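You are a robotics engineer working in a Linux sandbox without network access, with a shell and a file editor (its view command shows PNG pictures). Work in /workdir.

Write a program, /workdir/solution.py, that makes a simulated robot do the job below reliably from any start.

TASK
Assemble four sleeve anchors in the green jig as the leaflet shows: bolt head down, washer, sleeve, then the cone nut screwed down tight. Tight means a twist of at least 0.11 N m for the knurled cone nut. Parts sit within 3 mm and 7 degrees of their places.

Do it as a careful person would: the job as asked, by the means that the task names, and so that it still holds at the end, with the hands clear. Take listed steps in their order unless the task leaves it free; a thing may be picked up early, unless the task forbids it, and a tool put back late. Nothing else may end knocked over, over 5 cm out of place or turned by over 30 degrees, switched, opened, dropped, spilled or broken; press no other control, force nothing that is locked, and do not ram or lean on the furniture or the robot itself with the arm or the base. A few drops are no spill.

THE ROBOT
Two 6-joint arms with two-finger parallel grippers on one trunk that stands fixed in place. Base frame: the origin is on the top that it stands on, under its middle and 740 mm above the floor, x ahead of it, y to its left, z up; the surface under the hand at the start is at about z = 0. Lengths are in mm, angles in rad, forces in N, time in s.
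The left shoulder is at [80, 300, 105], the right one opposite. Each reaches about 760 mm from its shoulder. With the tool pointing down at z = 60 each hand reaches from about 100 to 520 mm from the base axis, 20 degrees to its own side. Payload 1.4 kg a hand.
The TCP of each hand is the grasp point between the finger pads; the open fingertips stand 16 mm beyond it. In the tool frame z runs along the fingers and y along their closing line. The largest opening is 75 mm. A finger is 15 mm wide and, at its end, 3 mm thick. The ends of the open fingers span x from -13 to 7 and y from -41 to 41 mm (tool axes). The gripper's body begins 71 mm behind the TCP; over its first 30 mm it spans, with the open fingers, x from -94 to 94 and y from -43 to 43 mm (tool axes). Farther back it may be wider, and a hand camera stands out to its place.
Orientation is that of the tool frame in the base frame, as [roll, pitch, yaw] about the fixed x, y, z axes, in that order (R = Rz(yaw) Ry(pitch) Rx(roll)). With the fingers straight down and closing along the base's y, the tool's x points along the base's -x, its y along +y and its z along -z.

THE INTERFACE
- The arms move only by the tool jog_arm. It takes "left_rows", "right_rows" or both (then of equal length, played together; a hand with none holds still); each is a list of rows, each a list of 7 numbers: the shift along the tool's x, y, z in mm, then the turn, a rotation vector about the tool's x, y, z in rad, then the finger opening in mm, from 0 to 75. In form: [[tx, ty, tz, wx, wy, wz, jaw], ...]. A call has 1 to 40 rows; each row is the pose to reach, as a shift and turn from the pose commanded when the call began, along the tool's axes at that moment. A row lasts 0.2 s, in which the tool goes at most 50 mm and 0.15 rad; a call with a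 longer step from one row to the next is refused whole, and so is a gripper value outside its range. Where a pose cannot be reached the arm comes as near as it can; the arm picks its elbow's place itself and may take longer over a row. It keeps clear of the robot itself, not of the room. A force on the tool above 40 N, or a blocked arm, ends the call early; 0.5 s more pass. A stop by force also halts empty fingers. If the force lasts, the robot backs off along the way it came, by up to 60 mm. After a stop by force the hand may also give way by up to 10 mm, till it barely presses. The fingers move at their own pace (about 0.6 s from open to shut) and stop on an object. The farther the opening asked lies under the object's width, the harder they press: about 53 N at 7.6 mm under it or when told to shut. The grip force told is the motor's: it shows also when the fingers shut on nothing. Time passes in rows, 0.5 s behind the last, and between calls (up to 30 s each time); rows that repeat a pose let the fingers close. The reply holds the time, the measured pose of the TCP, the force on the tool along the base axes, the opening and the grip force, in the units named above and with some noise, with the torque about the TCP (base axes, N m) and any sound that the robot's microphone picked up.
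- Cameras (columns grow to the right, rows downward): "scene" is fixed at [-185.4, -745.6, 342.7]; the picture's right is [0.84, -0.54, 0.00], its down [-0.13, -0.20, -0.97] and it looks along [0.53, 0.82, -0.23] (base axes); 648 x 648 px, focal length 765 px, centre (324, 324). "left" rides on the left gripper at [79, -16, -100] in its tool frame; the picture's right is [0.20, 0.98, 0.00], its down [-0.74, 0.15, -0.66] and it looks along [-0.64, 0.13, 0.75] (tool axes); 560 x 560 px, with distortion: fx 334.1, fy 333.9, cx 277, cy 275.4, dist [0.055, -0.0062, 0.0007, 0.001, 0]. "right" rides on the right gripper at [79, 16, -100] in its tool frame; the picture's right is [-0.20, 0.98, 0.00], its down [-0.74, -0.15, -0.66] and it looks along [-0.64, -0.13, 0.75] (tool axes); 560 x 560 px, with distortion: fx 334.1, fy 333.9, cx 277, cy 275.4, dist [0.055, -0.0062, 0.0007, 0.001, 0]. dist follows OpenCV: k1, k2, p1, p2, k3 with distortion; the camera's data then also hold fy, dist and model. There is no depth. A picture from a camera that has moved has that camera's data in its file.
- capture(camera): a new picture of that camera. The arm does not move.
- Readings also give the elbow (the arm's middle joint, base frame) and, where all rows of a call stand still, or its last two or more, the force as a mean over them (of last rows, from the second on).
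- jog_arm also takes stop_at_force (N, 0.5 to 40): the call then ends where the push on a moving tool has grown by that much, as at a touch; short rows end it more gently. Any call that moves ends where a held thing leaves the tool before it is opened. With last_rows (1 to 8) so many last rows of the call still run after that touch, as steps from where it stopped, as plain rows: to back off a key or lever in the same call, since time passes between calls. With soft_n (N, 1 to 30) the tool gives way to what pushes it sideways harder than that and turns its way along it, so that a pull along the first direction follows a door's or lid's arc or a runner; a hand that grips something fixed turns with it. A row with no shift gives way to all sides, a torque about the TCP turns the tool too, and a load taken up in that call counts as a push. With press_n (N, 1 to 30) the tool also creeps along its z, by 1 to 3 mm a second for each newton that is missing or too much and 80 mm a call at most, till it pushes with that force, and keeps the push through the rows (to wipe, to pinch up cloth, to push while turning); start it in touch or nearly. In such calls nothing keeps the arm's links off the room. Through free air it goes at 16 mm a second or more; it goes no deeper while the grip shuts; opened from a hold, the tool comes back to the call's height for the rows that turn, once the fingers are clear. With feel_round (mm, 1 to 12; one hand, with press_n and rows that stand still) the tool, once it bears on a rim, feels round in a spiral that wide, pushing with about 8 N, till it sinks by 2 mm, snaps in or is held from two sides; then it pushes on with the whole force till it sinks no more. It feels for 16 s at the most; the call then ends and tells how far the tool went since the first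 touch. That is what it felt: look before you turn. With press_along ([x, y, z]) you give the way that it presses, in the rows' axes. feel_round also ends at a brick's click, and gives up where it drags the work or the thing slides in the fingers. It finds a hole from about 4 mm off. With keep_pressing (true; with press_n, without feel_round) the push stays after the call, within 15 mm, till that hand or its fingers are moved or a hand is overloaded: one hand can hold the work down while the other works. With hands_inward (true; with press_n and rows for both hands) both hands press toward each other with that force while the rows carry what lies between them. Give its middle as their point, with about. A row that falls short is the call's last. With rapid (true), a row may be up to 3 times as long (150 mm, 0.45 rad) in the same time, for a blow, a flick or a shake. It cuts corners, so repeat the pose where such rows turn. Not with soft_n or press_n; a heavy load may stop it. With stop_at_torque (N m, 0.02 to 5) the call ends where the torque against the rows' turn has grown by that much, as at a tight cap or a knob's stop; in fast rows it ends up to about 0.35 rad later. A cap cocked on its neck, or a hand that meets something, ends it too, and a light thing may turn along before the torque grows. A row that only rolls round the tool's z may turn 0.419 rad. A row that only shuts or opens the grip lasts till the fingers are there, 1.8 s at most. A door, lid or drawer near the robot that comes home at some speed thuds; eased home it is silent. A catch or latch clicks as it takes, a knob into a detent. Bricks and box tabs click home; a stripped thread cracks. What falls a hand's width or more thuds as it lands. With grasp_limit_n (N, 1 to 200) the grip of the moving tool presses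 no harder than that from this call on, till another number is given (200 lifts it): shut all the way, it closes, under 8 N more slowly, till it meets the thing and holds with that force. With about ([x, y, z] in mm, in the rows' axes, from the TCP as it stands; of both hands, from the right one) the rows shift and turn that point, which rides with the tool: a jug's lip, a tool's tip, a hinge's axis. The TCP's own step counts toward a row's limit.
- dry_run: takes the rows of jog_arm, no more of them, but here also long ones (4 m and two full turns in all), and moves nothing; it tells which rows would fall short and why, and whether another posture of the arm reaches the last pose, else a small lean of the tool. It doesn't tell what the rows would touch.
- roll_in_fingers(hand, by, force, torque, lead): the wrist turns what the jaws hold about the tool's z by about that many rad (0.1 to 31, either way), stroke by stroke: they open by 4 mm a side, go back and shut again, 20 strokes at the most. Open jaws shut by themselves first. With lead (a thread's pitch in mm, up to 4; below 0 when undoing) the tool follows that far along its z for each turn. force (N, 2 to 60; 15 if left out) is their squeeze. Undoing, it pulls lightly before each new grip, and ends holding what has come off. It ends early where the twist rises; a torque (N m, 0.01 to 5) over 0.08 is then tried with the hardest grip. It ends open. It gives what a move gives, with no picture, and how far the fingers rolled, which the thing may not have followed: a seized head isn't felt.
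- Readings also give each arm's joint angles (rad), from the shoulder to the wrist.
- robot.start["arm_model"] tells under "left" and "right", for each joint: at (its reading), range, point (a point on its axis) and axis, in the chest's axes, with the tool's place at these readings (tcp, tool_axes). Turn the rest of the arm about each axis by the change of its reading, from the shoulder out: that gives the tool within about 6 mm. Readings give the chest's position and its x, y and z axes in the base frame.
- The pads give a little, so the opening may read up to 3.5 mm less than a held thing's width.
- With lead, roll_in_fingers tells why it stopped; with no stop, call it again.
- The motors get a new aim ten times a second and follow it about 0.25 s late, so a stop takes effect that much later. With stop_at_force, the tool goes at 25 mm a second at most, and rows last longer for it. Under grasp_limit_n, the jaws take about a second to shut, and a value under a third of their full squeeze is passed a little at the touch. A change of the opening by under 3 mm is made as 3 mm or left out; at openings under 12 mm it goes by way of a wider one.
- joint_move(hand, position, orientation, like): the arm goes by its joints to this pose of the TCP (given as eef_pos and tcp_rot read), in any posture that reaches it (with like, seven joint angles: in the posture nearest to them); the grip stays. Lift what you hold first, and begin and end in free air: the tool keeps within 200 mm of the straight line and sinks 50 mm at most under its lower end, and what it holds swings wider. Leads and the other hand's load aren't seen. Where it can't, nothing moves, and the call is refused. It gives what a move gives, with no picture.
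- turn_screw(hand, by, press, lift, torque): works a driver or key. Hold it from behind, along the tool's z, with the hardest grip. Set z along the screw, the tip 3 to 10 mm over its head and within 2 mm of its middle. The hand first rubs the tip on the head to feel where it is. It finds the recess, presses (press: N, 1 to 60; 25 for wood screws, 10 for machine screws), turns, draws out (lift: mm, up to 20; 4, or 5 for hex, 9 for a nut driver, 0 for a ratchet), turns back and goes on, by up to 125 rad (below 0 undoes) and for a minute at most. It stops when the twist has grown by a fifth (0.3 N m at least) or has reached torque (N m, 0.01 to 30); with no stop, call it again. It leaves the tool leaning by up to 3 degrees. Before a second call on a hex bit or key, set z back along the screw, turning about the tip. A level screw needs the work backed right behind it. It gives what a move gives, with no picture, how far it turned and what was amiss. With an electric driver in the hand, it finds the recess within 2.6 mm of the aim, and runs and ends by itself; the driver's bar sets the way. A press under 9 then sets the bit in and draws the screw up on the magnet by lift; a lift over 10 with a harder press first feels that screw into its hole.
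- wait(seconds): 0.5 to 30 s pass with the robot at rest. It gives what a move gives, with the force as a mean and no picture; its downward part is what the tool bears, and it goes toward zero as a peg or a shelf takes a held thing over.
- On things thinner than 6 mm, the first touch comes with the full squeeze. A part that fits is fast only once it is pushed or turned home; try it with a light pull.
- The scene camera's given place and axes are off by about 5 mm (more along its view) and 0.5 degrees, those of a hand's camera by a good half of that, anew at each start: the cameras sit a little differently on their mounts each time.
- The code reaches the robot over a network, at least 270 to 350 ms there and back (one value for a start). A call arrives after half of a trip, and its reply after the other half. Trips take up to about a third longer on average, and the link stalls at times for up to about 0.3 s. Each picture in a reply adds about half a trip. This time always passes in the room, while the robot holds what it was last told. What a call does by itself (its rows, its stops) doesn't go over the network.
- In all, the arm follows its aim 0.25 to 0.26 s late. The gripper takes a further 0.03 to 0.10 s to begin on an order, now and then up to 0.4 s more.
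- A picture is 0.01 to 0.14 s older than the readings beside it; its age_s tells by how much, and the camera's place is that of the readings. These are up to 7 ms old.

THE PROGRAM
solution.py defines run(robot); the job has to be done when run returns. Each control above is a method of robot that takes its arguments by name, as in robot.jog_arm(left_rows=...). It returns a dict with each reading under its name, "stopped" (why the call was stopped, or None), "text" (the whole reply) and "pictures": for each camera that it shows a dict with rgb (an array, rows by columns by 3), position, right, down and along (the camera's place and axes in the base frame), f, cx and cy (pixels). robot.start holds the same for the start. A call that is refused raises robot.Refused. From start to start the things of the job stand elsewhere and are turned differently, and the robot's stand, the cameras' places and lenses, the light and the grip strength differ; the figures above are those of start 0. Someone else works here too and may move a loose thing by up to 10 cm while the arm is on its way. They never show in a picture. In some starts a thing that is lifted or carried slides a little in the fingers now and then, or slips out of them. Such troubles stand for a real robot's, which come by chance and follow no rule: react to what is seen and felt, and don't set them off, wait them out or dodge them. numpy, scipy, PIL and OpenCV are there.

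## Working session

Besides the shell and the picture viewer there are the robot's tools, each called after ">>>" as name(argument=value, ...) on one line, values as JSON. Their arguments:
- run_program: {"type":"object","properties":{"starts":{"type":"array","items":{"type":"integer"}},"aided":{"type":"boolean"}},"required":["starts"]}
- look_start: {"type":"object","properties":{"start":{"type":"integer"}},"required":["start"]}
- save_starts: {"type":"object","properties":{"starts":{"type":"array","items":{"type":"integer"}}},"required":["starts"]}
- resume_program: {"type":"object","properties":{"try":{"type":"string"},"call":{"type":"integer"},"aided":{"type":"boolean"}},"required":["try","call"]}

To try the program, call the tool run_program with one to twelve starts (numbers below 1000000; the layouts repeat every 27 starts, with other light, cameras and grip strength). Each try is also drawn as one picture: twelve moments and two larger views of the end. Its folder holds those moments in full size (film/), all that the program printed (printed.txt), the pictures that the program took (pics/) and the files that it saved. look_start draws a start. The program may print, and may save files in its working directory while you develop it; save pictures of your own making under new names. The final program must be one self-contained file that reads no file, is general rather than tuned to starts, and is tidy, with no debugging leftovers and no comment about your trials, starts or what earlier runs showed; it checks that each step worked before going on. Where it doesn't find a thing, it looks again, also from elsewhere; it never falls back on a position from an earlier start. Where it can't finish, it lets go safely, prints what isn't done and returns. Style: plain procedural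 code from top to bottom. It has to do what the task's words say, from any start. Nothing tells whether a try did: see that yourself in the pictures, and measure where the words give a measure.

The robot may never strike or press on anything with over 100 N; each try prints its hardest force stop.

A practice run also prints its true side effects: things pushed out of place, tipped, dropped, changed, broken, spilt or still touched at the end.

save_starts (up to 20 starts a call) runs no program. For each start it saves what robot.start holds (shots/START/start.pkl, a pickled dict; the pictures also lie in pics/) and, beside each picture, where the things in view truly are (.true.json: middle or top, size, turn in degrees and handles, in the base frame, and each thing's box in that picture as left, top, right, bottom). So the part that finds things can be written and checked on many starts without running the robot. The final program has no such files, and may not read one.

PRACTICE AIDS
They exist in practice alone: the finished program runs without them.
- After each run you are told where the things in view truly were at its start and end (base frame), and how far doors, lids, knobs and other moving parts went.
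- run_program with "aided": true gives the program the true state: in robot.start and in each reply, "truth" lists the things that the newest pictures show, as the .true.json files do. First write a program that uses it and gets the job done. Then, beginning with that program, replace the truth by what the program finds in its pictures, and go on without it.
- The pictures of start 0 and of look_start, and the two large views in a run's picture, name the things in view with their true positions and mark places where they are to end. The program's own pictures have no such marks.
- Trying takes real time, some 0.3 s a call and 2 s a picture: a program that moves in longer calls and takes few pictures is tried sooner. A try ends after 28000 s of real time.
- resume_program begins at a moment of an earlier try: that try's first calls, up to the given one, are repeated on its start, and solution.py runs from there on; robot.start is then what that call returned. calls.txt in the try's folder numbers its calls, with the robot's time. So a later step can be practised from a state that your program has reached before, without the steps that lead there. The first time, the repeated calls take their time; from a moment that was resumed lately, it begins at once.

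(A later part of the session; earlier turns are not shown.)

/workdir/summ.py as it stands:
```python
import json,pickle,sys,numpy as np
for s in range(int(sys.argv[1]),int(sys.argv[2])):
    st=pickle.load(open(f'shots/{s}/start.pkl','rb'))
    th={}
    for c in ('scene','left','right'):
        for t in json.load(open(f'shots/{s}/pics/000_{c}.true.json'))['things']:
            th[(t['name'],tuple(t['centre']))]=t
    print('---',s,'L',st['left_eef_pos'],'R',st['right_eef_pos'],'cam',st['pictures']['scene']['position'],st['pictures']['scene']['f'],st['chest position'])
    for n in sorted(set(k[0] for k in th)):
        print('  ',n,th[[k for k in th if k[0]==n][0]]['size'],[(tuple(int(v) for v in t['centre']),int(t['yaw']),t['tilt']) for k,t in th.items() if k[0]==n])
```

```bash
cd /workdir; python3 summ.py 20 30; cat > mont.py <<'E'
import sys,cv2,numpy as np
def mont(files,out,cols=3,size=None,labels=None):
    ims=[]
    for i,f in enumerate(files):
        im=cv2.imread(f) if isinstance(f,str) else f
        if size: im=cv2.resize(im,(size,int(size*im.shape[0]/im.shape[1])),interpolation=cv2.INTER_AREA if size<im.shape[1] else cv2.INTER_CUBIC)
        im=im.copy()
        lab=labels[i] if labels else (f.split('/')[-1] if isinstance(f,str) else '')
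        cv2.putText(im,lab,(4,14),0,0.45,(0,0,255),1)
        ims.append(im)
    h=max(i.shape[0] for i in ims);w=max(i.shape[1] for i in ims)
    rows=(len(ims)+cols-1)//cols
    M=np.zeros((rows*h,cols*w,3),np.uint8)
    for k,im in enumerate(ims): M[k//cols*h:k//cols*h+im.shape[0],k%cols*w:k%cols*w+im.shape[1]]=im
    cv2.imwrite(out,M)
if __name__=='__main__':
    mont(sys.argv[4:],sys.argv[1],int(sys.argv[2]),int(sys.argv[3]) or None)
E
mkdir -p v; python3 mont.py v/m1.png 3 0 shots/{2,4,6,13,15,18}/pics/000_scene.png
```

```text
--- 20 L [397.2, 297.6, 130.9] R [399.6, -297.6, 131.0] cam [ -134.8 -1088.8   452.3] 890.2 [-0.0, 0.1, 105.0]
   anchor jig [210.0, 70.0, 28.0] [((268, 83, 14), -122, 0)]
   anchor sleeve [18.0, 17.0, 58.0] [((361, -133, 9), -91, 90), ((304, -189, 41), 6, 0), ((291, -110, 41), -172, 0), ((301, -243, 41), -45, 0)]
   broad washer [30.0, 29.0, 4.0] [((220, 426, 23), -104, 0), ((206, 370, 23), -104, 0), ((192, 315, 23), -104, 0), ((178, 260, 23), -104, 0)]
   hex bolt [19.0, 22.0, 80.0] [((282, 410, 52), -104, 0), ((268, 355, 52), -104, 0), ((254, 299, 52), -104, 0), ((240, 244, 52), -104, 0)]
   knurled cone nut [19.0, 18.0, 20.0] [((205, -118, 22), -179, 0), ((320, -311, 9), 6, 90), ((243, -100, 22), 32, 0)]
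--- 21 L [381.7, 462.9, 137.9] R [398.7, -297.4, 131.1] cam [-409.2 -856.8  630.9] 890.2 [-0.2, 0.0, 105.1]
   anchor jig [210.0, 70.0, 28.0] [((255, 93, 14), 4, 0)]
   anchor sleeve [18.0, 17.0, 58.0] [((358, -250, 9), 84, 90), ((254, -60, 41), -77, 0), ((331, -35, 29), 12, 0), ((364, -132, 9), 90, 90)]
   broad washer [30.0, 29.0, 4.0] [((236, 489, 23), -96, 0), ((230, 433, 23), -96, 0), ((224, 376, 23), -96, 0), ((218, 319, 23), -96, 0)]
   hex bolt [19.0, 22.0, 80.0] [((300, 483, 52), -96, 0), ((294, 426, 52), -96, 0), ((288, 369, 52), -96, 0), ((282, 313, 52), -96, 0)]
   knurled cone nut [19.0, 18.0, 20.0] [((333, -183, 10), -60, 0), ((178, -114, 9), 95, 90), ((273, -260, 9), 1, 90)]
--- 22 L [398.7, 297.6, 131.2] R [399.3, -297.6, 130.7] cam [-743.7 1359.2  592.2] 890.2 [-0.1, -0.0, 105.0]
   anchor jig [210.0, 70.0, 28.0] [((260, 146, 14), 49, 0)]
   anchor sleeve [18.0, 17.0, 58.0] [((244, -257, 29), -17, 0), ((247, -135, 41), -120, 0), ((366, -142, 9), -92, 90), ((263, -192, 41), 115, 0)]
   broad washer [30.0, 29.0, 4.0] [((216, 463, 23), -72, 0), ((234, 409, 23), -72, 0), ((251, 354, 23), -72, 0), ((268, 300, 23), -72, 0)]
   hex bolt [19.0, 22.0, 80.0] [((277, 482, 52), -72, 0), ((295, 428, 52), -72, 0), ((312, 374, 52), -72, 0), ((329, 319, 52), -72, 0)]
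   knurled cone nut [19.0, 18.0, 20.0] [((213, -89, 22), -128, 0), ((177, -37, 9), 86, 90), ((291, -125, 22), 78, 0)]
--- 23 L [398.7, 297.5, 132.1] R [398.6, -297.9, 131.2] cam [-305.5 1096.8  624.6] 890.2 [-0.0, -0.1, 105.1]
   anchor jig [210.0, 70.0, 28.0] [((250, 119, 14), 15, 0)]
   anchor sleeve [18.0, 17.0, 58.0] [((237, -118, 41), -60, 0), ((359, -285, 9), 90, 90), ((264, -254, 41), 100, 0), ((339, -222, 29), -108, 0)]
   broad washer [30.0, 29.0, 4.0] [((214, 426, 23), -88, 0), ((216, 369, 23), -88, 0), ((217, 312, 23), -88, 0), ((219, 255, 23), -88, 0)]
   hex bolt [19.0, 22.0, 80.0] [((278, 428, 52), -88, 0), ((280, 371, 52), -88, 0), ((281, 314, 52), -88, 0), ((283, 257, 52), -88, 0)]
   knurled cone nut [19.0, 18.0, 20.0] [((311, -167, 22), -155, 0), ((226, -174, 22), -130, 0), ((241, -305, 10), 89, 0)]
--- 24 L [307.2, 297.3, 128.4] R [399.9, -297.3, 130.2] cam [-352.5 -599.3  403.9] 669.5 [0.0, -0.0, 105.2]
   anchor jig [210.0, 70.0, 28.0] [((220, 137, 14), 104, 0)]
   anchor leaflet [420.0, 193.0, 265.0] [((478, 196, 133), -86, 0)]
   anchor sleeve [18.0, 17.0, 58.0] [((274, -116, 41), -141, 0), ((329, -97, 29), -67, 0), ((363, -197, 9), 92, 90), ((280, -290, 9), -178, 90)]
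   broad washer [30.0, 29.0, 4.0] [((238, 420, 23), -95, 0), ((233, 364, 23), -95, 0), ((227, 307, 23), -95, 0)]
   hex bolt [19.0, 22.0, 80.0] [((307, 471, 52), -95, 0), ((302, 414, 52), -95, 0), ((296, 358, 52), -95, 0), ((291, 301, 52), -95, 0)]
   hex bolt board [230.0, 120.0, 28.0] [((267, 389, 14), -95, 0)]
   knurled cone nut [19.0, 18.0, 20.0] [((253, -53, 22), -30, 0), ((338, -151, 9), 85, 90)]
--- 25 L [399.6, 297.1, 115.5] R [399.2, -297.7, 130.9] cam [-393.6 -565.   532. ] 664.1 [0.0, -0.1, 105.1]
   anchor jig [210.0, 70.0, 28.0] [((196, 105, 14), -9, 0)]
   anchor sleeve [18.0, 17.0, 58.0] [((302, -332, 9), -176, 90), ((266, -175, 41), -128, 0), ((340, -202, 29), 123, 0), ((358, -138, 9), 96, 90)]
   broad washer [30.0, 29.0, 4.0] [((228, 405, 23), -79, 0), ((238, 349, 23), -79, 0), ((249, 293, 23), -79, 0), ((259, 237, 23), -79, 0)]
   hex bolt [19.0, 22.0, 80.0] [((290, 417, 52), -79, 0), ((301, 361, 52), -79, 0), ((312, 305, 52), -79, 0), ((322, 249, 52), -79, 0)]
   knurled cone nut [19.0, 18.0, 20.0] [((227, -100, 22), -85, 0), ((263, -98, 22), -68, 0), ((333, -82, 10), 56, 0)]
--- 26 L [307.0, 297.9, 131.3] R [397.4, -297.2, 131.3] cam [-401.9 1056.8  689.4] 890.2 [0.2, -0.0, 104.9]
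   anchor jig [210.0, 70.0, 28.0] [((267, 126, 14), -107, 0)]
   anchor sleeve [18.0, 17.0, 58.0] [((266, -72, 41), -29, 0), ((191, -103, 29), -129, 0), ((277, -111, 41), -40, 0), ((258, -212, 41), -84, 0)]
   broad washer [30.0, 29.0, 4.0] [((211, 478, 23), -87, 0), ((214, 421, 23), -87, 0), ((217, 364, 23), -87, 0), ((220, 307, 23), -87, 0)]
   hex bolt [19.0, 22.0, 80.0] [((275, 481, 52), -87, 0), ((278, 424, 52), -87, 0), ((281, 367, 52), -87, 0), ((284, 310, 52), -87, 0)]
   knurled cone nut [19.0, 18.0, 20.0] [((337, -181, 9), 88, 90), ((259, -161, 22), 92, 0), ((247, -259, 9), -179, 90)]
--- 27 L [306.5, 297.4, 136.4] R [397.9, -297.6, 131.1] cam [ -46.9  -64.1 1027.7] 721.3 [-0.0, 0.1, 105.0]
   anchor jig [210.0, 70.0, 28.0] [((191, 95, 14), 173, 0)]
   anchor sleeve [18.0, 17.0, 58.0] [((337, -218, 29), -134, 0), ((233, -243, 41), -164, 0), ((277, -270, 41), -155, 0), ((201, -163, 41), -167, 0)]
   broad washer [30.0, 29.0, 4.0] [((235, 375, 23), -94, 0), ((231, 318, 23), -94, 0), ((227, 262, 23), -94, 0), ((222, 205, 23), -94, 0)]
   hex bolt [19.0, 22.0, 80.0] [((299, 371, 52), -94, 0), ((295, 314, 52), -94, 0), ((290, 257, 52), -94, 0), ((286, 200, 52), -94, 0)]
   knurled cone nut [19.0, 18.0, 20.0] [((224, -285, 22), 135, 0), ((335, -305, 9), -92, 90), ((334, -169, 10), -108, 0)]
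--- 28 L [388.5, 219.3, 129.2] R [397.7, -298.1, 131.2] cam [-462.1  598.8  420.7] 564.2 [0.1, 0.1, 104.9]
   anchor jig [210.0, 70.0, 28.0] [((217, 129, 14), -115, 0)]
   anchor sleeve [18.0, 17.0, 58.0] [((308, -209, 41), 62, 0), ((336, -147, 29), -107, 0), ((259, -216, 41), -31, 0), ((233, -110, 41), -147, 0)]
   broad washer [30.0, 29.0, 4.0] [((240, 462, 23), -93, 0), ((237, 405, 23), -93, 0), ((234, 348, 23), -93, 0), ((232, 291, 23), -93, 0)]
   hex bolt [19.0, 22.0, 80.0] [((304, 459, 52), -93, 0), ((301, 402, 52), -93, 0), ((298, 345, 52), -93, 0), ((296, 288, 52), -93, 0)]
   knurled cone nut [19.0, 18.0, 20.0] [((251, -71, 22), -19, 0), ((180, -90, 9), -87, 90), ((259, -157, 22), -173, 0)]
--- 29 L [307.2, 297.4, 131.3] R [399.9, -297.3, 130.8] cam [-293.9 -635.1  528.7] 695.9 [-0.1, 0.1, 105.1]
   anchor jig [210.0, 70.0, 28.0] [((210, 82, 14), 28, 0)]
   anchor leaflet [420.0, 193.0, 265.0] [((457, 131, 133), -88, 0)]
   anchor sleeve [18.0, 17.0, 58.0] [((234, -109, 41), -80, 0), ((261, -334, 9), 0, 90)]
   broad washer [30.0, 29.0, 4.0] [((188, 438, 23), -94, 0), ((184, 381, 23), -94, 0), ((180, 324, 23), -94, 0), ((176, 267, 23), -94, 0)]
   hex bolt [19.0, 22.0, 80.0] [((252, 433, 52), -94, 0), ((248, 376, 52), -94, 0), ((244, 320, 52), -94, 0), ((239, 263, 52), -94, 0)]
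   hex bolt board [230.0, 120.0, 28.0] [((214, 350, 14), -94, 0)]
   knurled cone nut [19.0, 18.0, 20.0] [((129, -160, 9), -84, 90), ((290, -226, 10), -58, 0), ((197, -270, 22), -177, 0)]
```

View /workdir/v/m1.png

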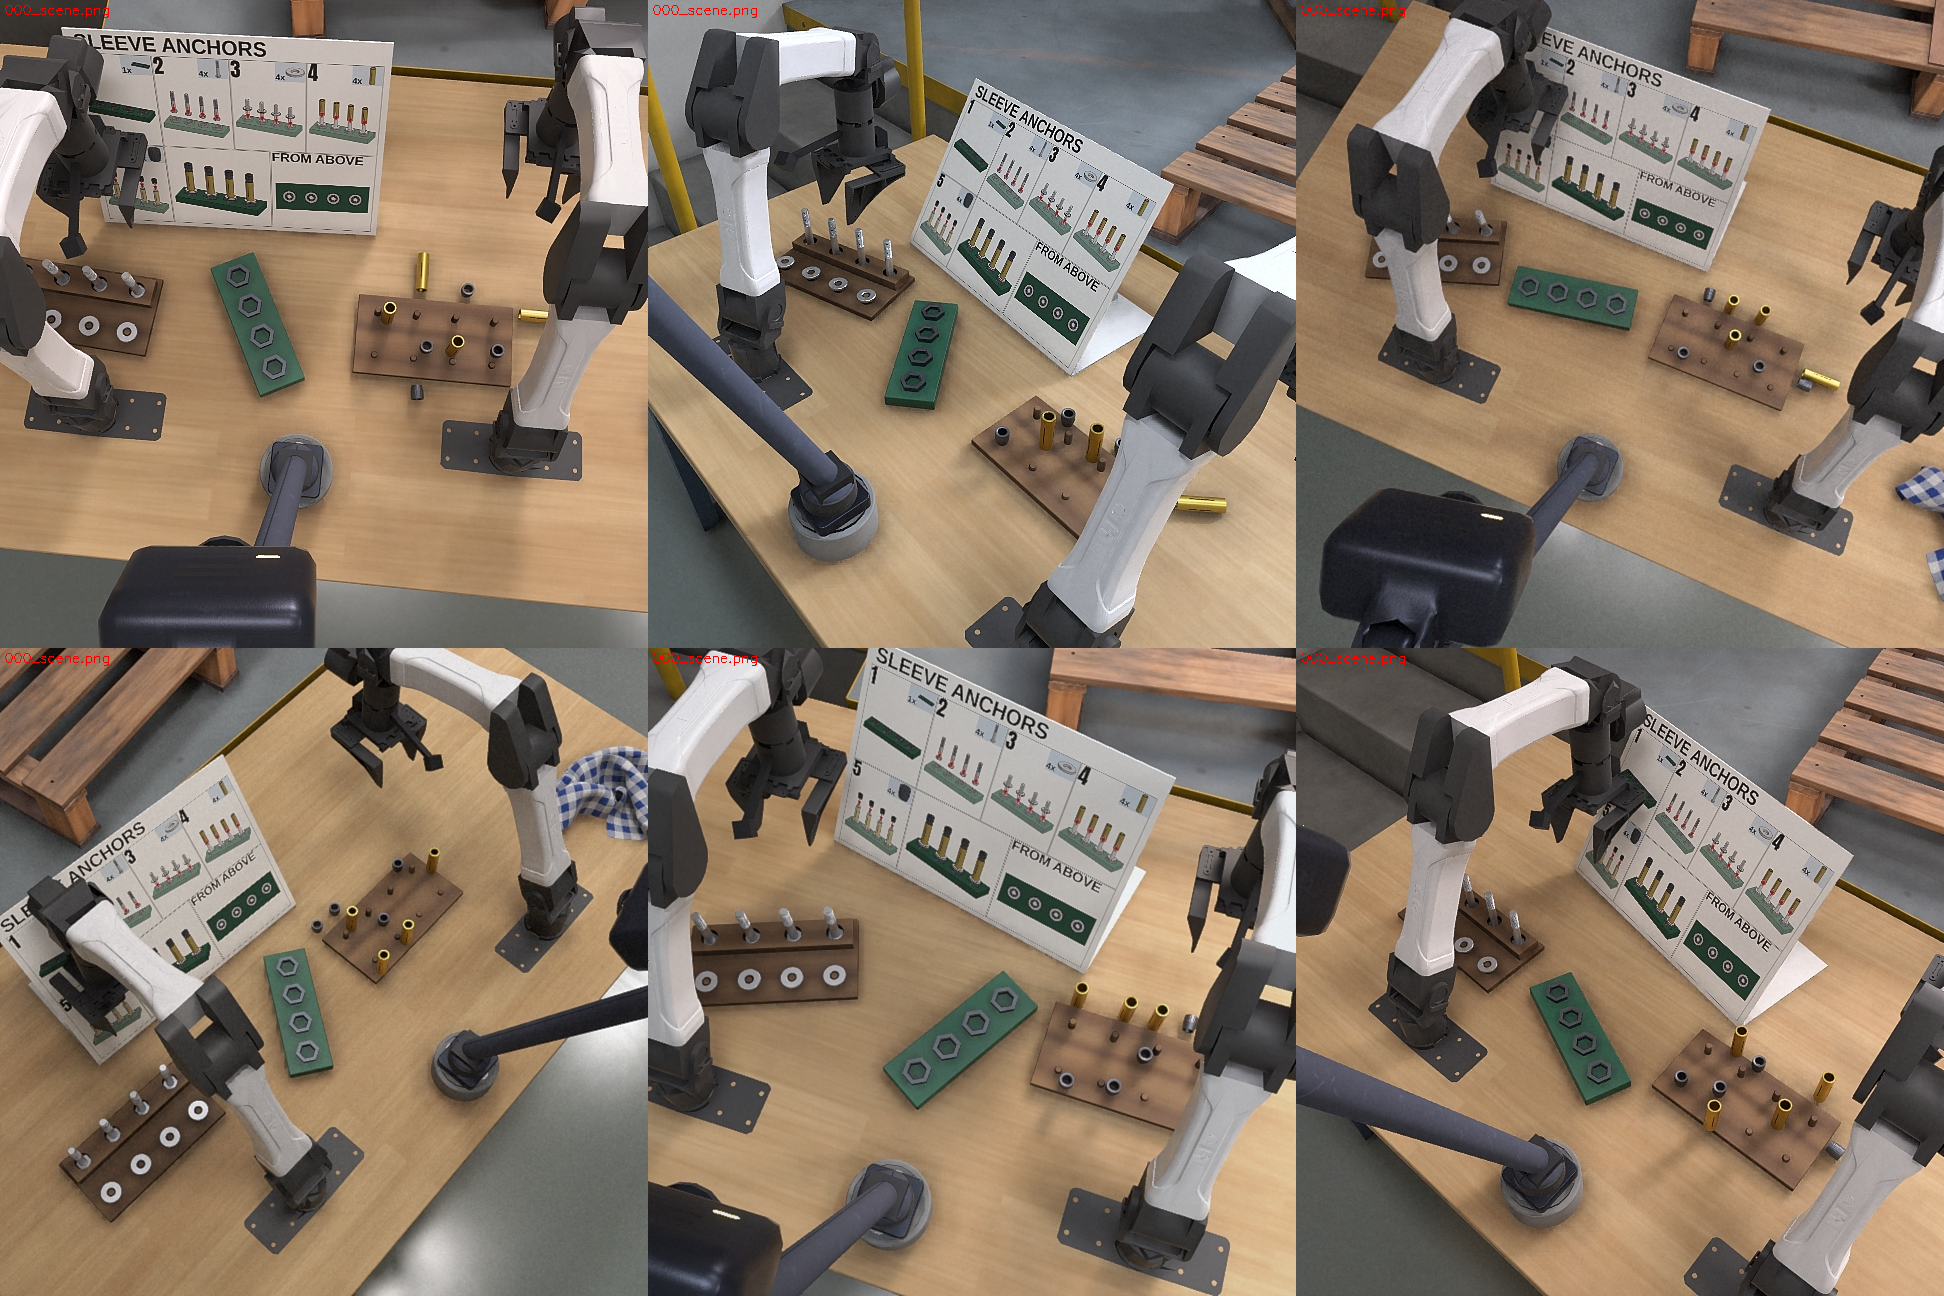

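```bash
cd /workdir; python3 -c "
import cv2
a=cv2.imread('shots/2/pics/000_scene.png')[20:250,50:410]
b=cv2.imread('shots/15/pics/000_scene.png')[0:330,180:540]
import numpy as np
a=cv2.resize(a,None,fx=3.5,fy=3.5,interpolation=cv2.INTER_CUBIC);b=cv2.resize(b,None,fx=3.5,fy=3.5,interpolation=cv2.INTER_CUBIC)
cv2.imwrite('v/a.png',np.vstack([a,b]))
"; python3 mont.py v/m1.png 3 0 shots/{2,9,17}/pics/000_left.png shots/{9,12,15}/pics/000_right.png
```

```text
(no output)
```

View /workdir/v/a.png

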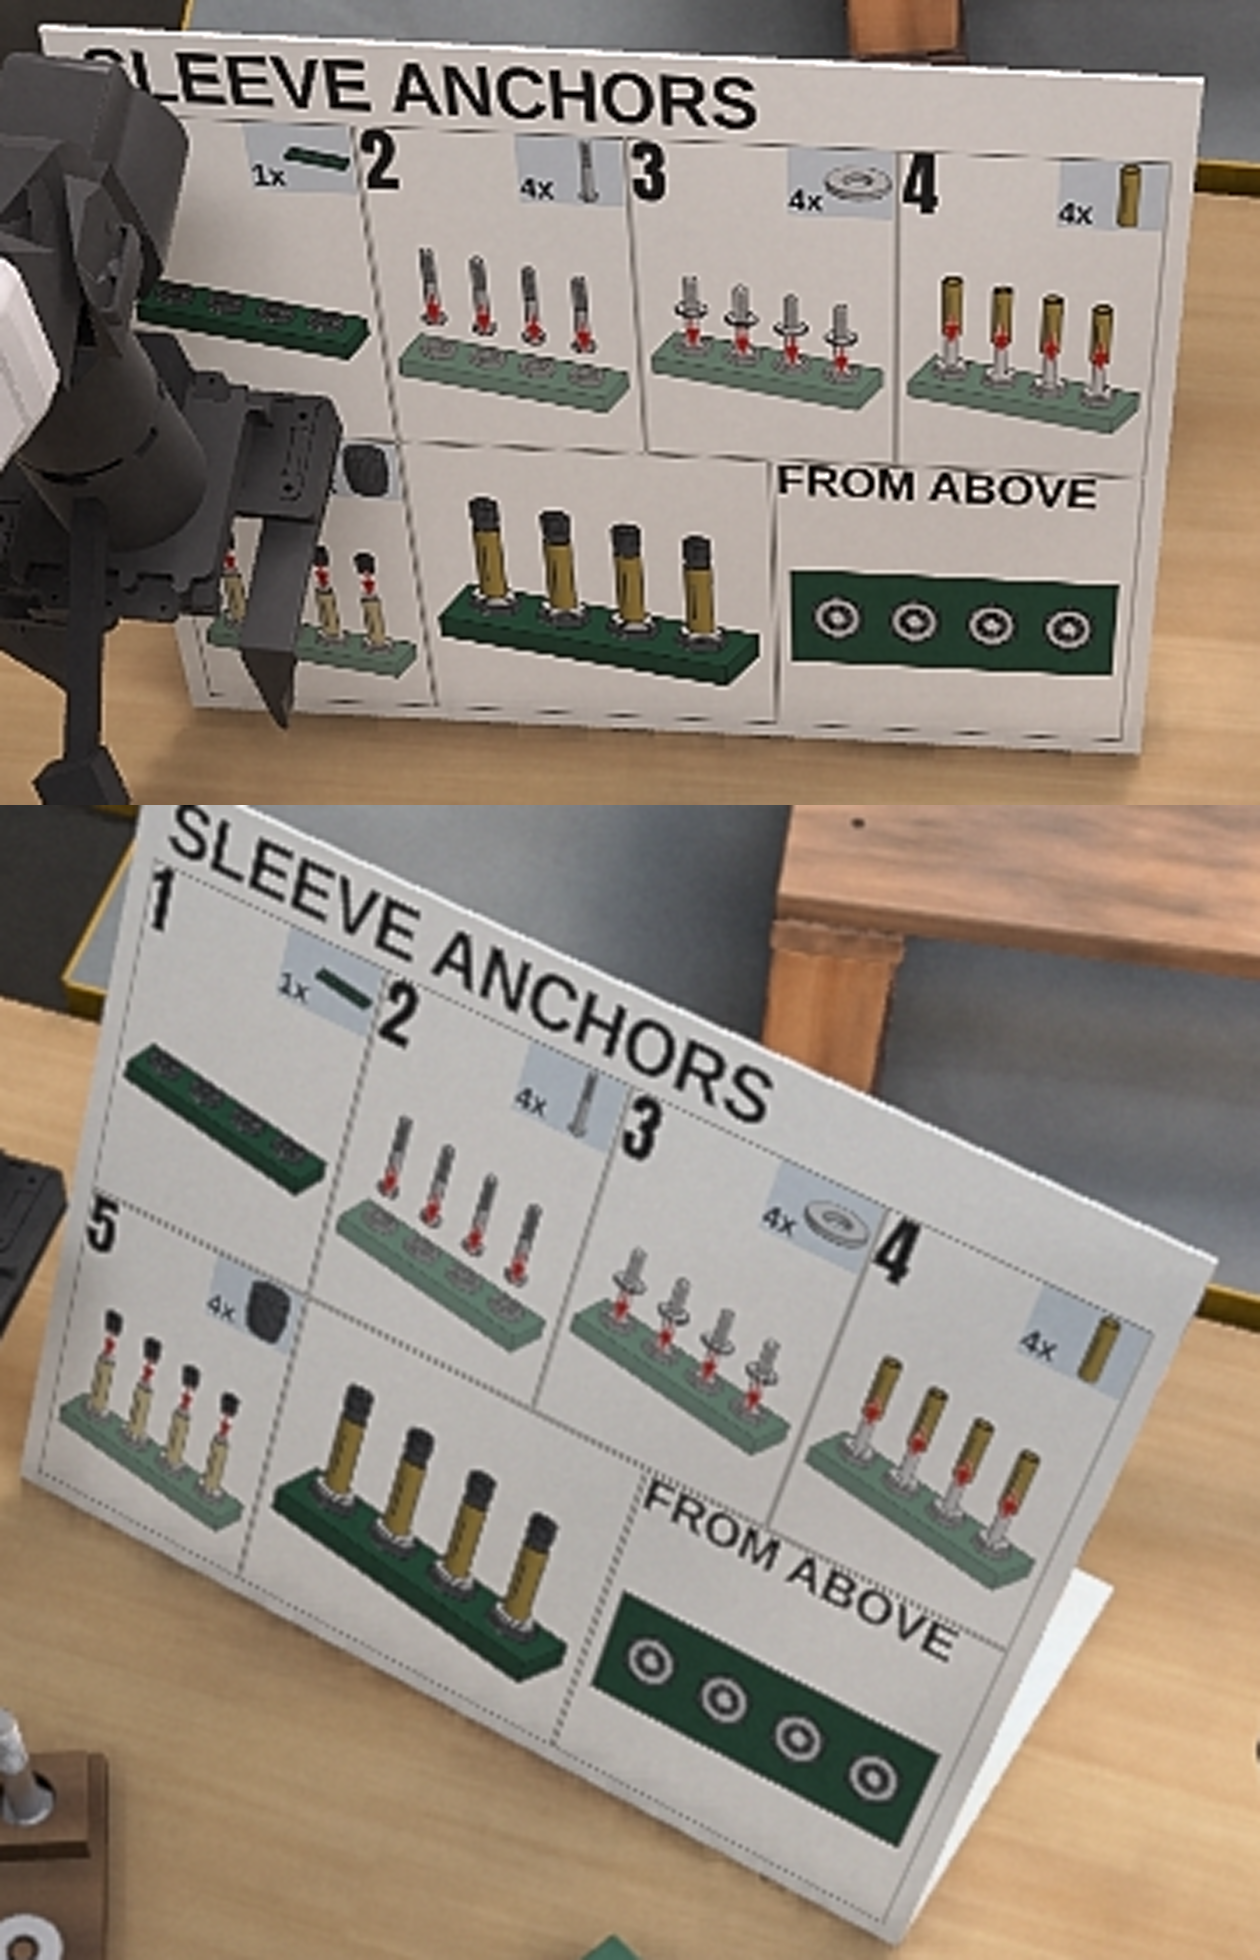

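View /workdir/v/m1.png

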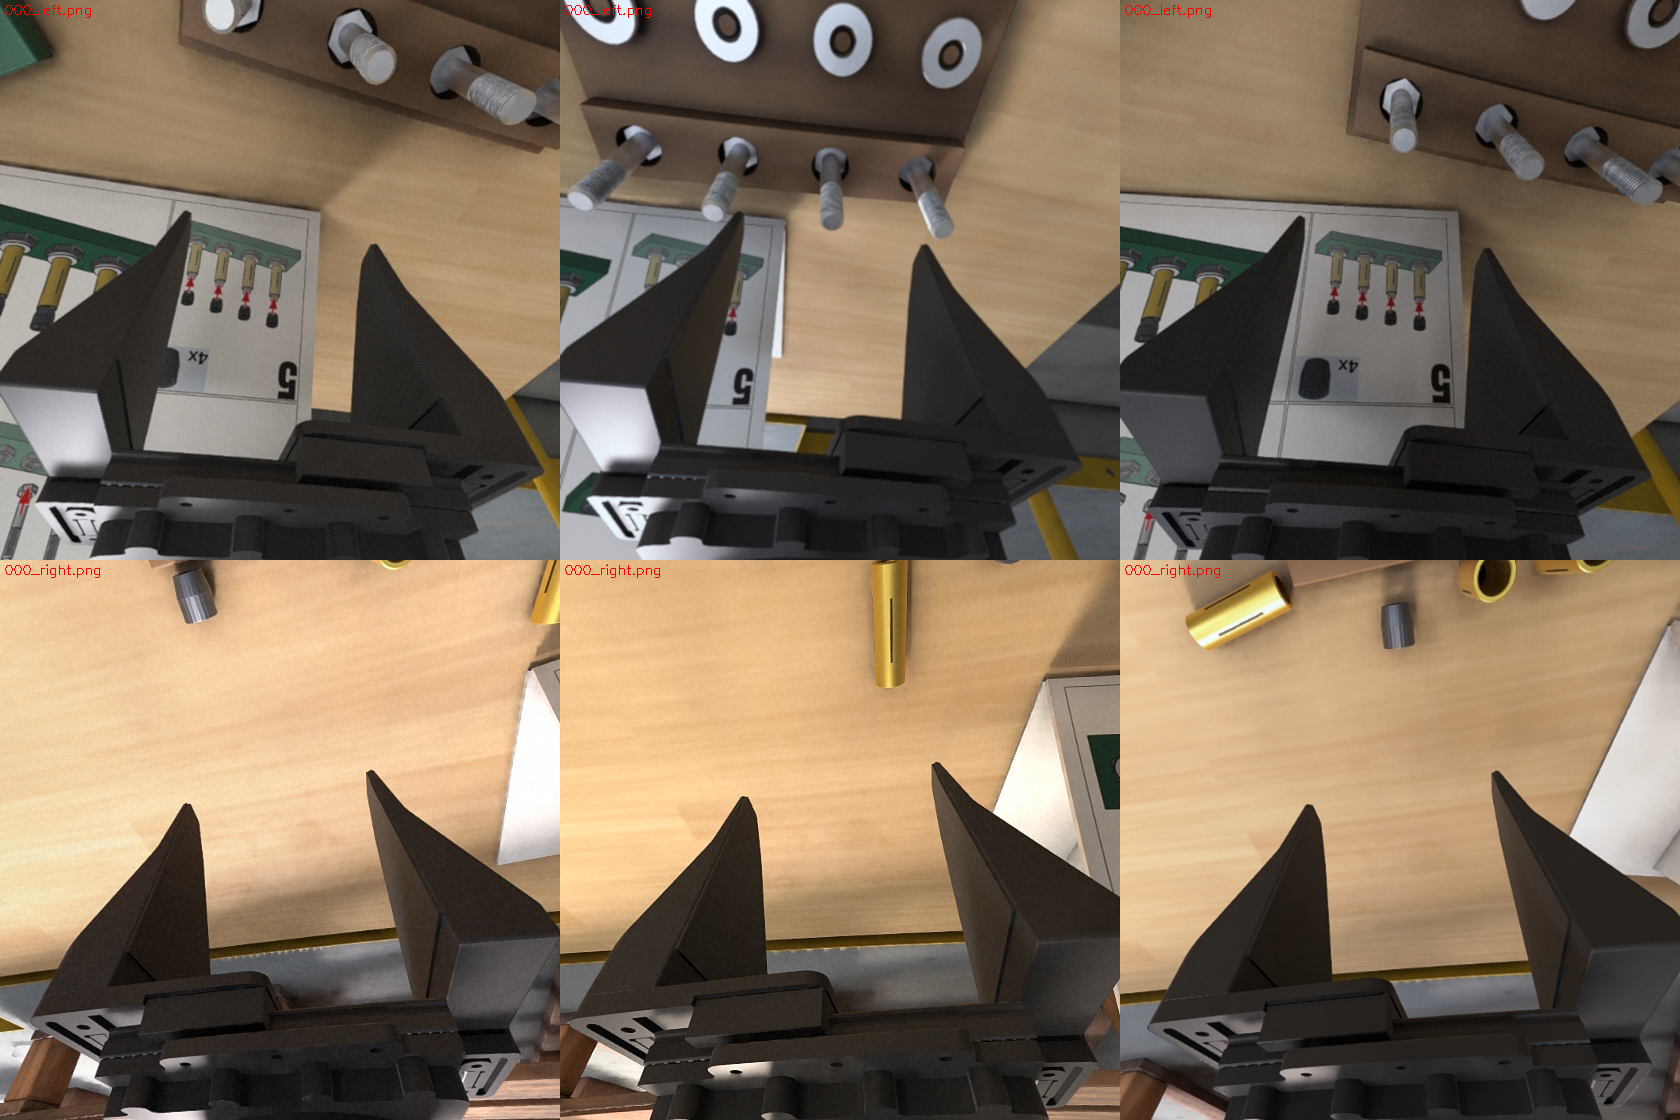

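```bash
cd /workdir; cat > solution.py <<'E'
import numpy as np, pickle, time, os
from scipy.spatial.transform import Rotation as Rot
LOG=[]
def run(robot):
    print(os.getcwd(), os.listdir('.'), os.cpu_count(), [a for a in dir(robot) if not a.startswith('_')])
    st={'r':robot.start}
    def call(name,**k):
        t=time.time()
        r=getattr(robot,name)(**k)
        LOG.append((name,k,r,time.time()-t))
        if 'left_eef_pos' in r: st['r']=r
        return r
    def pose(h):
        r=st['r']; return np.array(r[h+'_eef_pos']),Rot.from_euler('xyz',r[h+'_tcp_rot']).as_matrix()
    def go(h,p,R,jaw=75,v=30):
        p0,R0=pose(h); d=R0.T@(np.array(p)-p0); w=Rot.from_matrix(R0.T@R).as_rotvec()
        n=int(max(np.linalg.norm(d)/v,np.linalg.norm(w)/0.12))+1
        rows=[[*(d*k/n),*(w*k/n),jaw] for k in range(1,n+1)]
        r=call('jog_arm',**{h+'_rows':[[float(x) for x in r] for r in rows]})
        p1,R1=pose(h)
        print('go',np.round(p1-p,1),np.round(np.degrees(Rot.from_matrix(R1@R.T).as_rotvec()),2),r['t'],list(r.get('pictures',{})),round(LOG[-1][3],2))
        return r
    def down(yaw): return Rot.from_euler('z',yaw).as_matrix()@np.diag([-1.,1,-1])
    jig=[t for t in robot.start['truth'] if t['name']=='anchor jig'][0] if isinstance(robot.start['truth'],list) else None
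    print(robot.start['truth'])
    c=np.array(jig['centre'])
    r=go('left',[250,250,170],down(0)); print(r['text']); print(r.keys())
    for p,yaw in (([c[0]+30,c[1],140],0),([c[0]+30,c[1],110],-1.0),([c[0],c[1],70],-1.0),([c[0],c[1],60],0.3)):
        for i in range(4): go('left',p,down(yaw))
        r=call('capture',camera='left'); print(r['text'],round(LOG[-1][3],2))
    for jaw in (40,20,0):
        r=go('left',p,down(yaw),jaw); r=call('wait',seconds=0.5); print(r['text']); call('capture',camera='left')
    call('capture',camera='scene')
    r=call('dry_run',left_rows=[[0,-300,0,0,0,0,75],[-300,-300,0,0,0,0,75]]); print(r)
    pickle.dump((robot.start,LOG),open('log.pkl','wb'))
E
```

```text
(no output)
```

>>> run_program(starts=[2], aided=true)

```text
start 2: the program ran to its end; ended at 35 s after 32 calls; force stops 0; side effects: none; picture: runs/004_start2/film.png
truly, at the start (base frame, mm): anchor jig middle [210.0, 82.0, 14.0], turned 28.0 degrees; hex bolt middle [252.0, 433.0, 52.0], turned -94.0 degrees; anchor sleeve middle [234.0, -109.0, 41.0], turned -80.0 degrees; hex bolt middle [248.0, 376.0, 52.0], turned -94.0 degrees; broad washer middle [184.0, 381.0, 23.0], turned -94.0 degrees; anchor sleeve middle [194.0, -206.0, 41.0], turned -169.0 degrees; hex bolt middle [244.0, 320.0, 52.0], turned -94.0 degrees; broad washer middle [180.0, 324.0, 23.0], turned -94.0 degrees; anchor sleeve middle [261.0, -334.0, 9.0], turned 0.0 degrees; hex bolt middle [239.0, 263.0, 52.0], turned -94.0 degrees; broad washer middle [176.0, 267.0, 23.0], turned -94.0 degrees; anchor sleeve middle [314.0, -158.0, 9.0], turned -90.0 degrees; knurled cone nut middle [194.0, -168.0, 22.0], turned -122.0 degrees; knurled cone nut middle [129.0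, -160.0, 9.0], turned -84.0 degrees; knurled cone nut middle [290.0, -226.0, 10.0], turned -58.0 degrees; knurled cone nut middle [197.0, -270.0, 22.0], turned -177.0 degrees
truly, at the end (base frame, mm): anchor jig middle [210.0, 82.0, 14.0], turned 28.0 degrees; anchor sleeve middle [234.0, -109.0, 41.0], turned -80.0 degrees; anchor sleeve middle [194.0, -206.0, 41.0], turned -169.0 degrees; hex bolt middle [244.0, 320.0, 52.0], turned -94.0 degrees; broad washer middle [180.0, 324.0, 23.0], turned -94.0 degrees; anchor sleeve middle [261.0, -334.0, 9.0], turned 0.0 degrees; hex bolt middle [239.0, 263.0, 52.0], turned -94.0 degrees; broad washer middle [176.0, 267.0, 23.0], turned -94.0 degrees; anchor sleeve middle [314.0, -158.0, 9.0], turned -90.0 degrees; knurled cone nut middle [194.0, -168.0, 22.0], turned -122.0 degrees; knurled cone nut middle [129.0, -160.0, 9.0], turned -84.0 degrees; knurled cone nut middle [290.0, -226.0, 10.0], turned -58.0 degrees; knurled cone nut middle [197.0, -270.0, 22.0], turned -177.0 degrees; anchor leaflet middle [457.0, 131.0, 133.0], turned -88.0 degrees; sleeve board middle [210.0, -180.0, 15.0], turned -90.0 degrees; hex bolt board middle [214.0, 350.0, 14.0], turned -94.0 degrees
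no clear posture reaches the last pose from here)', 'left hand would fall short': 'row 1, 2 (row 1: joint 4 at its end (1 is at the shoulder); short by 77.0 mm and 0.0 rad; no clear posture reaches the last pose from here)', 'truth': [{'name': 'anchor jig', 'centre': [210.0, 82.0, 14.0], 'size': [210.0, 70.0, 28.0], 'yaw': 28.0, 'tilt': 0, 'foot_top_z': [0.0, 28.0]}, {'name': 'anchor sleeve', 'centre': [234.0, -109.0, 41.0], 'size': [18.0, 17.0, 58.0], 'yaw': -80.0, 'tilt': 0, 'foot_top_z': [12.0, 70.0]}, {'name': 'anchor sleeve', 'centre': [194.0, -206.0, 41.0], 'size': [18.0, 17.0, 58.0], 'yaw': -169.0, 'tilt': 0, 'foot_top_z': [12.0, 70.0]}, {'name': 'hex bolt', 'centre': [244.0, 320.0, 52.0], 'size': [19.0, 22.0, 80.0], 'yaw': -94.0, 'tilt': 0, 'foot_top_z': [12.0, 92.0]}, {'name': 'broad washer', 'centre': [180.0, 324.0, 23.0], 'size': [30.0, 29.0, 4.0], 'yaw': -94.0, 'tilt': 0, 'foot_top_z': [21.0, 25.0]}, {'name': 'anchor sleeve', 'centre': [261.0, -334.0, 9.0], 'size': [18.0, 17.0, 58.0], 'yaw': 0.0, 'tilt': 90, 'foot_top_z': [-4.0, 21.0]}, {'name': 'hex bolt', 'centre': [239.0, 263.0, 52.0], 'size': [19.0, 22.0, 80.0], 'yaw': -94.0, 'tilt': 0, 'foot_top_z': [12.0, 92.0]}, {'name': 'broad washer', 'centre': [176.0, 267.0, 23.0], 'size': [30.0, 29.0, 4.0], 'yaw': -94.0, 'tilt': 0, 'foot_top_z': [21.0, 25.0]}, {'name': 'anchor sleeve', 'centre': [314.0, -158.0, 9.0], 'size': [18.0, 17.0, 58.0], 'yaw': -90.0, 'tilt': 90, 'foot_top_z': [-3.0, 20.0]}, {'name': 'knurled cone nut', 'centre': [194.0, -168.0, 22.0], 'size': [19.0, 18.0, 20.0], 'yaw': -122.0, 'tilt': 0, 'foot_top_z': [12.0, 32.0]}, {'name': 'knurled cone nut', 'centre': [129.0, -160.0, 9.0], 'size': [19.0, 18.0, 20.0], 'yaw': -84.0, 'tilt': 90, 'foot_top_z': [0.0, 18.0]}, {'name': 'knurled cone nut', 'centre':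 [290.0, -226.0, 10.0], 'size': [19.0, 18.0, 20.0], 'yaw': -58.0, 'tilt': 0, 'foot_top_z': [0.0, 20.0]}, {'name': 'knurled cone nut', 'centre': [197.0, -270.0, 22.0], 'size': [19.0, 18.0, 20.0], 'yaw': -177.0, 'tilt': 0, 'foot_top_z': [12.0, 32.0]}, {'name': 'anchor leaflet', 'centre': [457.0, 131.0, 133.0], 'size': [420.0, 193.0, 265.0], 'yaw': -88.0, 'tilt': 0, 'foot_top_z': [0.0, 265.0]}, {'name': 'sleeve board', 'centre': [210.0, -180.0, 15.0], 'size': [230.0, 120.0, 30.0], 'yaw': -90.0, 'tilt': 0, 'foot_top_z': [0.0, 30.0]}, {'name': 'hex bolt board', 'centre': [214.0, 350.0, 14.0], 'size': [230.0, 120.0, 28.0], 'yaw': -94.0, 'tilt': 0, 'foot_top_z': [0.0, 28.0]}], 'pictures': {}}
```

```bash
cd /workdir; ls -la runs/004_start2 runs/004_start2/pics | head -60; cut -c1-420 runs/004_start2/printed.txt | head -75; head -8 runs/004_start2/calls.txt | cut -c1-200
```

```text
runs/004_start2:
total 11752
drwxr-xr-x 4 agent agent     4096 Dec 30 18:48 .
drwxr-xr-x 4 agent agent     4096 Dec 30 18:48 ..
-rw-r--r-- 1 agent agent      551 Jan  1  1970 calls.txt
drwxr-xr-x 2 agent agent     4096 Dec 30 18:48 film
-rw-r--r-- 1 agent agent   875074 Jan  1  1970 film.png
-rw-r--r-- 1 agent agent 11118793 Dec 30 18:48 log.pkl
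drwxr-xr-x 2 agent agent     4096 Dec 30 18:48 pics
-rw-r--r-- 1 agent agent     9554 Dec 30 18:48 printed.txt
-rw-r--r-- 1 agent agent     1957 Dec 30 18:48 solution.py

runs/004_start2/pics:
total 4904
drwxr-xr-x 2 agent agent   4096 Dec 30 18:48 .
drwxr-xr-x 4 agent agent   4096 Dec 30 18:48 ..
-rw-r--r-- 1 agent agent    271 Jan  1  1970 000_left.json
-rw-r--r-- 1 agent agent 438539 Jan  1  1970 000_left.png
-rw-r--r-- 1 agent agent    271 Jan  1  1970 000_right.json
-rw-r--r-- 1 agent agent 318845 Jan  1  1970 000_right.png
-rw-r--r-- 1 agent agent    192 Jan  1  1970 000_scene.json
-rw-r--r-- 1 agent agent 587396 Jan  1  1970 000_scene.png
-rw-r--r-- 1 agent agent    270 Jan  1  1970 007_left.json
-rw-r--r-- 1 agent agent 437008 Jan  1  1970 007_left.png
-rw-r--r-- 1 agent agent    272 Jan  1  1970 013_left.json
-rw-r--r-- 1 agent agent 443886 Jan  1  1970 013_left.png
-rw-r--r-- 1 agent agent    273 Jan  1  1970 019_left.json
-rw-r--r-- 1 agent agent 436933 Jan  1  1970 019_left.png
-rw-r--r-- 1 agent agent    270 Jan  1  1970 025_left.json
-rw-r--r-- 1 agent agent 427145 Jan  1  1970 025_left.png
-rw-r--r-- 1 agent agent    270 Jan  1  1970 029_left.json
-rw-r--r-- 1 agent agent 425338 Jan  1  1970 029_left.png
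-rw-r--r-- 1 agent agent    268 Jan  1  1970 032_left.json
-rw-r--r-- 1 agent agent 424326 Jan  1  1970 032_left.png
-rw-r--r-- 1 agent agent    268 Jan  1  1970 036_left.json
-rw-r--r-- 1 agent agent 424146 Jan  1  1970 036_left.png
-rw-r--r-- 1 agent agent    194 Jan  1  1970 037_scene.json
-rw-r--r-- 1 agent agent 581753 Jan  1  1970 037_scene.png
/workdir/runs/004_start2 ['.link', 'solution.py', 'printed.txt', 'pics'] 2 ['Refused', 'start']
[{'name': 'anchor jig', 'centre': [210.0, 82.0, 14.0], 'size': [210.0, 70.0, 28.0], 'yaw': 28.0, 'tilt': 0, 'foot_top_z': [0.0, 28.0]}, {'name': 'hex bolt', 'centre': [252.0, 433.0, 52.0], 'size': [19.0, 22.0, 80.0], 'yaw': -94.0, 'tilt': 0, 'foot_top_z': [12.0, 92.0]}, {'name': 'anchor sleeve', 'centre': [234.0, -109.0, 41.0], 'size': [18.0, 17.0, 58.0], 'yaw': -80.0, 'tilt': 0, 'foot_top_z': [12.0, 70.0]}, {'name':
go [ 0.7 -0.7 -0.7] [-0.44 -0.17 -0.21] 1.3 [] 1.42
t: 1.3
left_eef_pos: [250.7, 249.3, 169.3]
left_tcp_rot: [-3.134, 0.003, 3.138]
left_contact_force: [1.5, 1.0, 1.1]
left_ft_torque: [-0.03, -0.01, -0.03]
left_opening: 74.9
left_gripper_force: 0.0
left_joint angles: [0.209, -0.112, 0.0, 1.754, 1.496, 1.566, 0.206]
left_elbow: [51.0, 302.0, 367.0]
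right_eef_pos: [399.6, -297.0, 130.6]
right_tcp_rot: [3.135, 0.009, 3.138]
right_contact_force: [1.0, 0.2, 0.8]
right_ft_torque: [0.01, -0.01, -0.02]
right_opening: 74.9
right_gripper_force: 0.1
right_joint angles: [0.005, 0.433, 0.0, 1.272, 1.428, 1.564, 0.009]
right_elbow: [190.8, -299.0, 344.8]
left joints allow a turn about the tool's z of: [1.92, -1.396]
chest position: [0.0, -0.0, 105.1]
chest axes: [[1.0, 0.0, 0.0], [0.0, 1.0, 0.0], [0.0, 0.0, 1.0]]
dict_keys(['stopped', 'text', 't', 'left_eef_pos', 'left_tcp_rot', 'left_contact_force', 'left_ft_torque', 'left_opening', 'left_gripper_force', 'left_joint angles', 'left_elbow', 'right_eef_pos', 'right_tcp_rot', 'right_contact_force', 'right_ft_torque', 'right_opening', 'right_gripper_force', 'right_joint angles', 'right_elbow', "left joints allow a turn about the tool's z of", 'chest position', 'chest axes', 'trut
go [-1.8  1.3 -0.4] [-0.03  0.52 -0.02] 3.3 [] 1.77
go [ 1.   0.1 -0.1] [ 0.44 -0.23  0.38] 4.5 [] 0.83
go [ 0.3 -0.1 -0.8] [ 0.21 -0.29  0.09] 5.5 [] 0.99
go [ 0.7  0.4 -0.5] [-0.09  0.11 -0.09] 6.5 [] 0.99
taken 1.06
go [-0.6 -0.8  2.1] [0.03 0.27 0.25] 9.6 [] 2.49
go [-0.3 -0.2 -0.9] [-0.21 -0.1   0.08] 10.7 [] 0.99
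go [0.2 0.1 0. ] [-0.19 -0.02 -0.09] 11.7 [] 1.26
go [-0.1 -0.4  0. ] [ 0.08  0.08 -0.21] 12.7 [] 0.87
taken 1.05
go [0.3 1.2 0.1] [ 0.39  0.14 -0.32] 14.4 [] 1.22
go [-0.2  0.5 -0.4] [ 0.15 -0.01  0.02] 15.4 [] 0.8
go [-0.2  0.5 -0.3] [ 0.15 -0.01  0.02] 16.4 [] 0.95
go [ 0.6 -0.2  0.3] [-0.08 -0.09  0.08] 17.4 [] 1.01
taken 0.93
go [ 0.5 -1.  -0.1] [-0.2  -0.06 -0.48] 20.9 [] 2.82
go [ 0.2 -0.7 -0.3] [-0.2  -0.06  0.09] 21.9 [] 0.95
go [-0.4 -0.4  0.3] [-0.27 -0.2   0.09] 23.0 [] 1.07
go [ 0.  -0.1  0.3] [ 0.06 -0.1   0.09] 24.0 [] 1.01
taken 0.97
go [0.5 0.3 0.7] [0.05 0.14 0.09] 26.0 [] 1.63
t: 27.3
left_eef_pos: [210.5, 82.3, 60.7]
left_tcp_rot: [3.14, -0.002, -2.838]
left_contact_force: [-1.3, -0.4, -0.2]
left_mean force: [-1.08, 0.18, -0.18]
left_ft_torque: [0.0, -0.05, -0.02]
left_opening: 40.1
left_gripper_force: 0.2
left_joint angles: [0.815, 0.07, 0.0, 2.012, 1.061, 1.569, 1.119]
left_elbow: [85.9, 272.1, 367.8]
right_eef_pos: [399.6, -297.0, 130.6]
right_tcp_rot: [3.135, 0.009, 3.138]
right_contact_force: [-0.4, 0.1, 0.4]
right_mean force: [-0.28, 0.07, 0.17]
right_ft_torque: [-0.01, 0.03, 0.0]
right_opening: 74.9
right_gripper_force: 0.0
right_joint angles: [0.005, 0.433, 0.0, 1.272, 1.428, 1.564, 0.009]
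right_elbow: [190.8, -299.0, 344.8]
chest position: [0.0, -0.0, 105.1]
chest axes: [[1.0, 0.0, 0.0], [0.0, 1.0, 0.0], [0.0, 0.0, 1.0]]
go [-0.4  0.2  0. ] [ 0.07  0.08 -0.02] 29.0 [] 1.16
t: 30.3
left_eef_pos: [209.6, 82.3, 60.0]
left_tcp_rot: [3.14, -0.001, -2.842]
left_contact_force: [0.8, -0.2, 0.6]
left_mean force: [0.64, -0.34, 0.28]
left_ft_torque: [-0.02, -0.02, 0.0]
left_opening: 19.9
left_gripper_force: 0.1
1 1.3 s jog_arm
2 3.3 s jog_arm
3 4.5 s jog_arm
4 5.5 s jog_arm
5 6.5 s jog_arm
6 6.8 s capture
7 9.6 s jog_arm
8 10.7 s jog_arm
```

```bash
cd /workdir; python3 mont.py v/m1.png 3 0 runs/004_start2/pics/{007,013,019,025,032,036}_left.png; tail -5 runs/004_start2/printed.txt | cut -c1-600; grep -n "^go" runs/004_start2/printed.txt | wc -l
```

```text
right_joint angles: [0.005, 0.433, 0.0, 1.272, 1.428, 1.564, 0.009]
right_elbow: [190.8, -299.0, 344.8]
chest position: [0.0, -0.0, 105.1]
chest axes: [[1.0, 0.0, 0.0], [0.0, 1.0, 0.0], [0.0, 0.0, 1.0]]
{'stopped': None, 'text': 'left hand would fall short: row 1, 2 (row 1: joint 4 at its end (1 is at the shoulder); short by 77.0 mm and 0.0 rad; no clear posture reaches the last pose from here)', 'left hand would fall short': 'row 1, 2 (row 1: joint 4 at its end (1 is at the shoulder); short by 77.0 mm and 0.0 rad; no clear posture reaches the last pose from here)', 'truth': [{'name': 'anchor jig', 'centre': [210.0, 82.0, 14.0], 'size': [210.0, 70.0, 28.0], 'yaw': 28.0, 'tilt': 0, 'foot_top_z': [0.0, 28.0]}, {'name': 'anchor sleeve', 'centre': [234.0, -109.0, 41.0], 'size': [18.0, 17.0, 58.0]
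20
```

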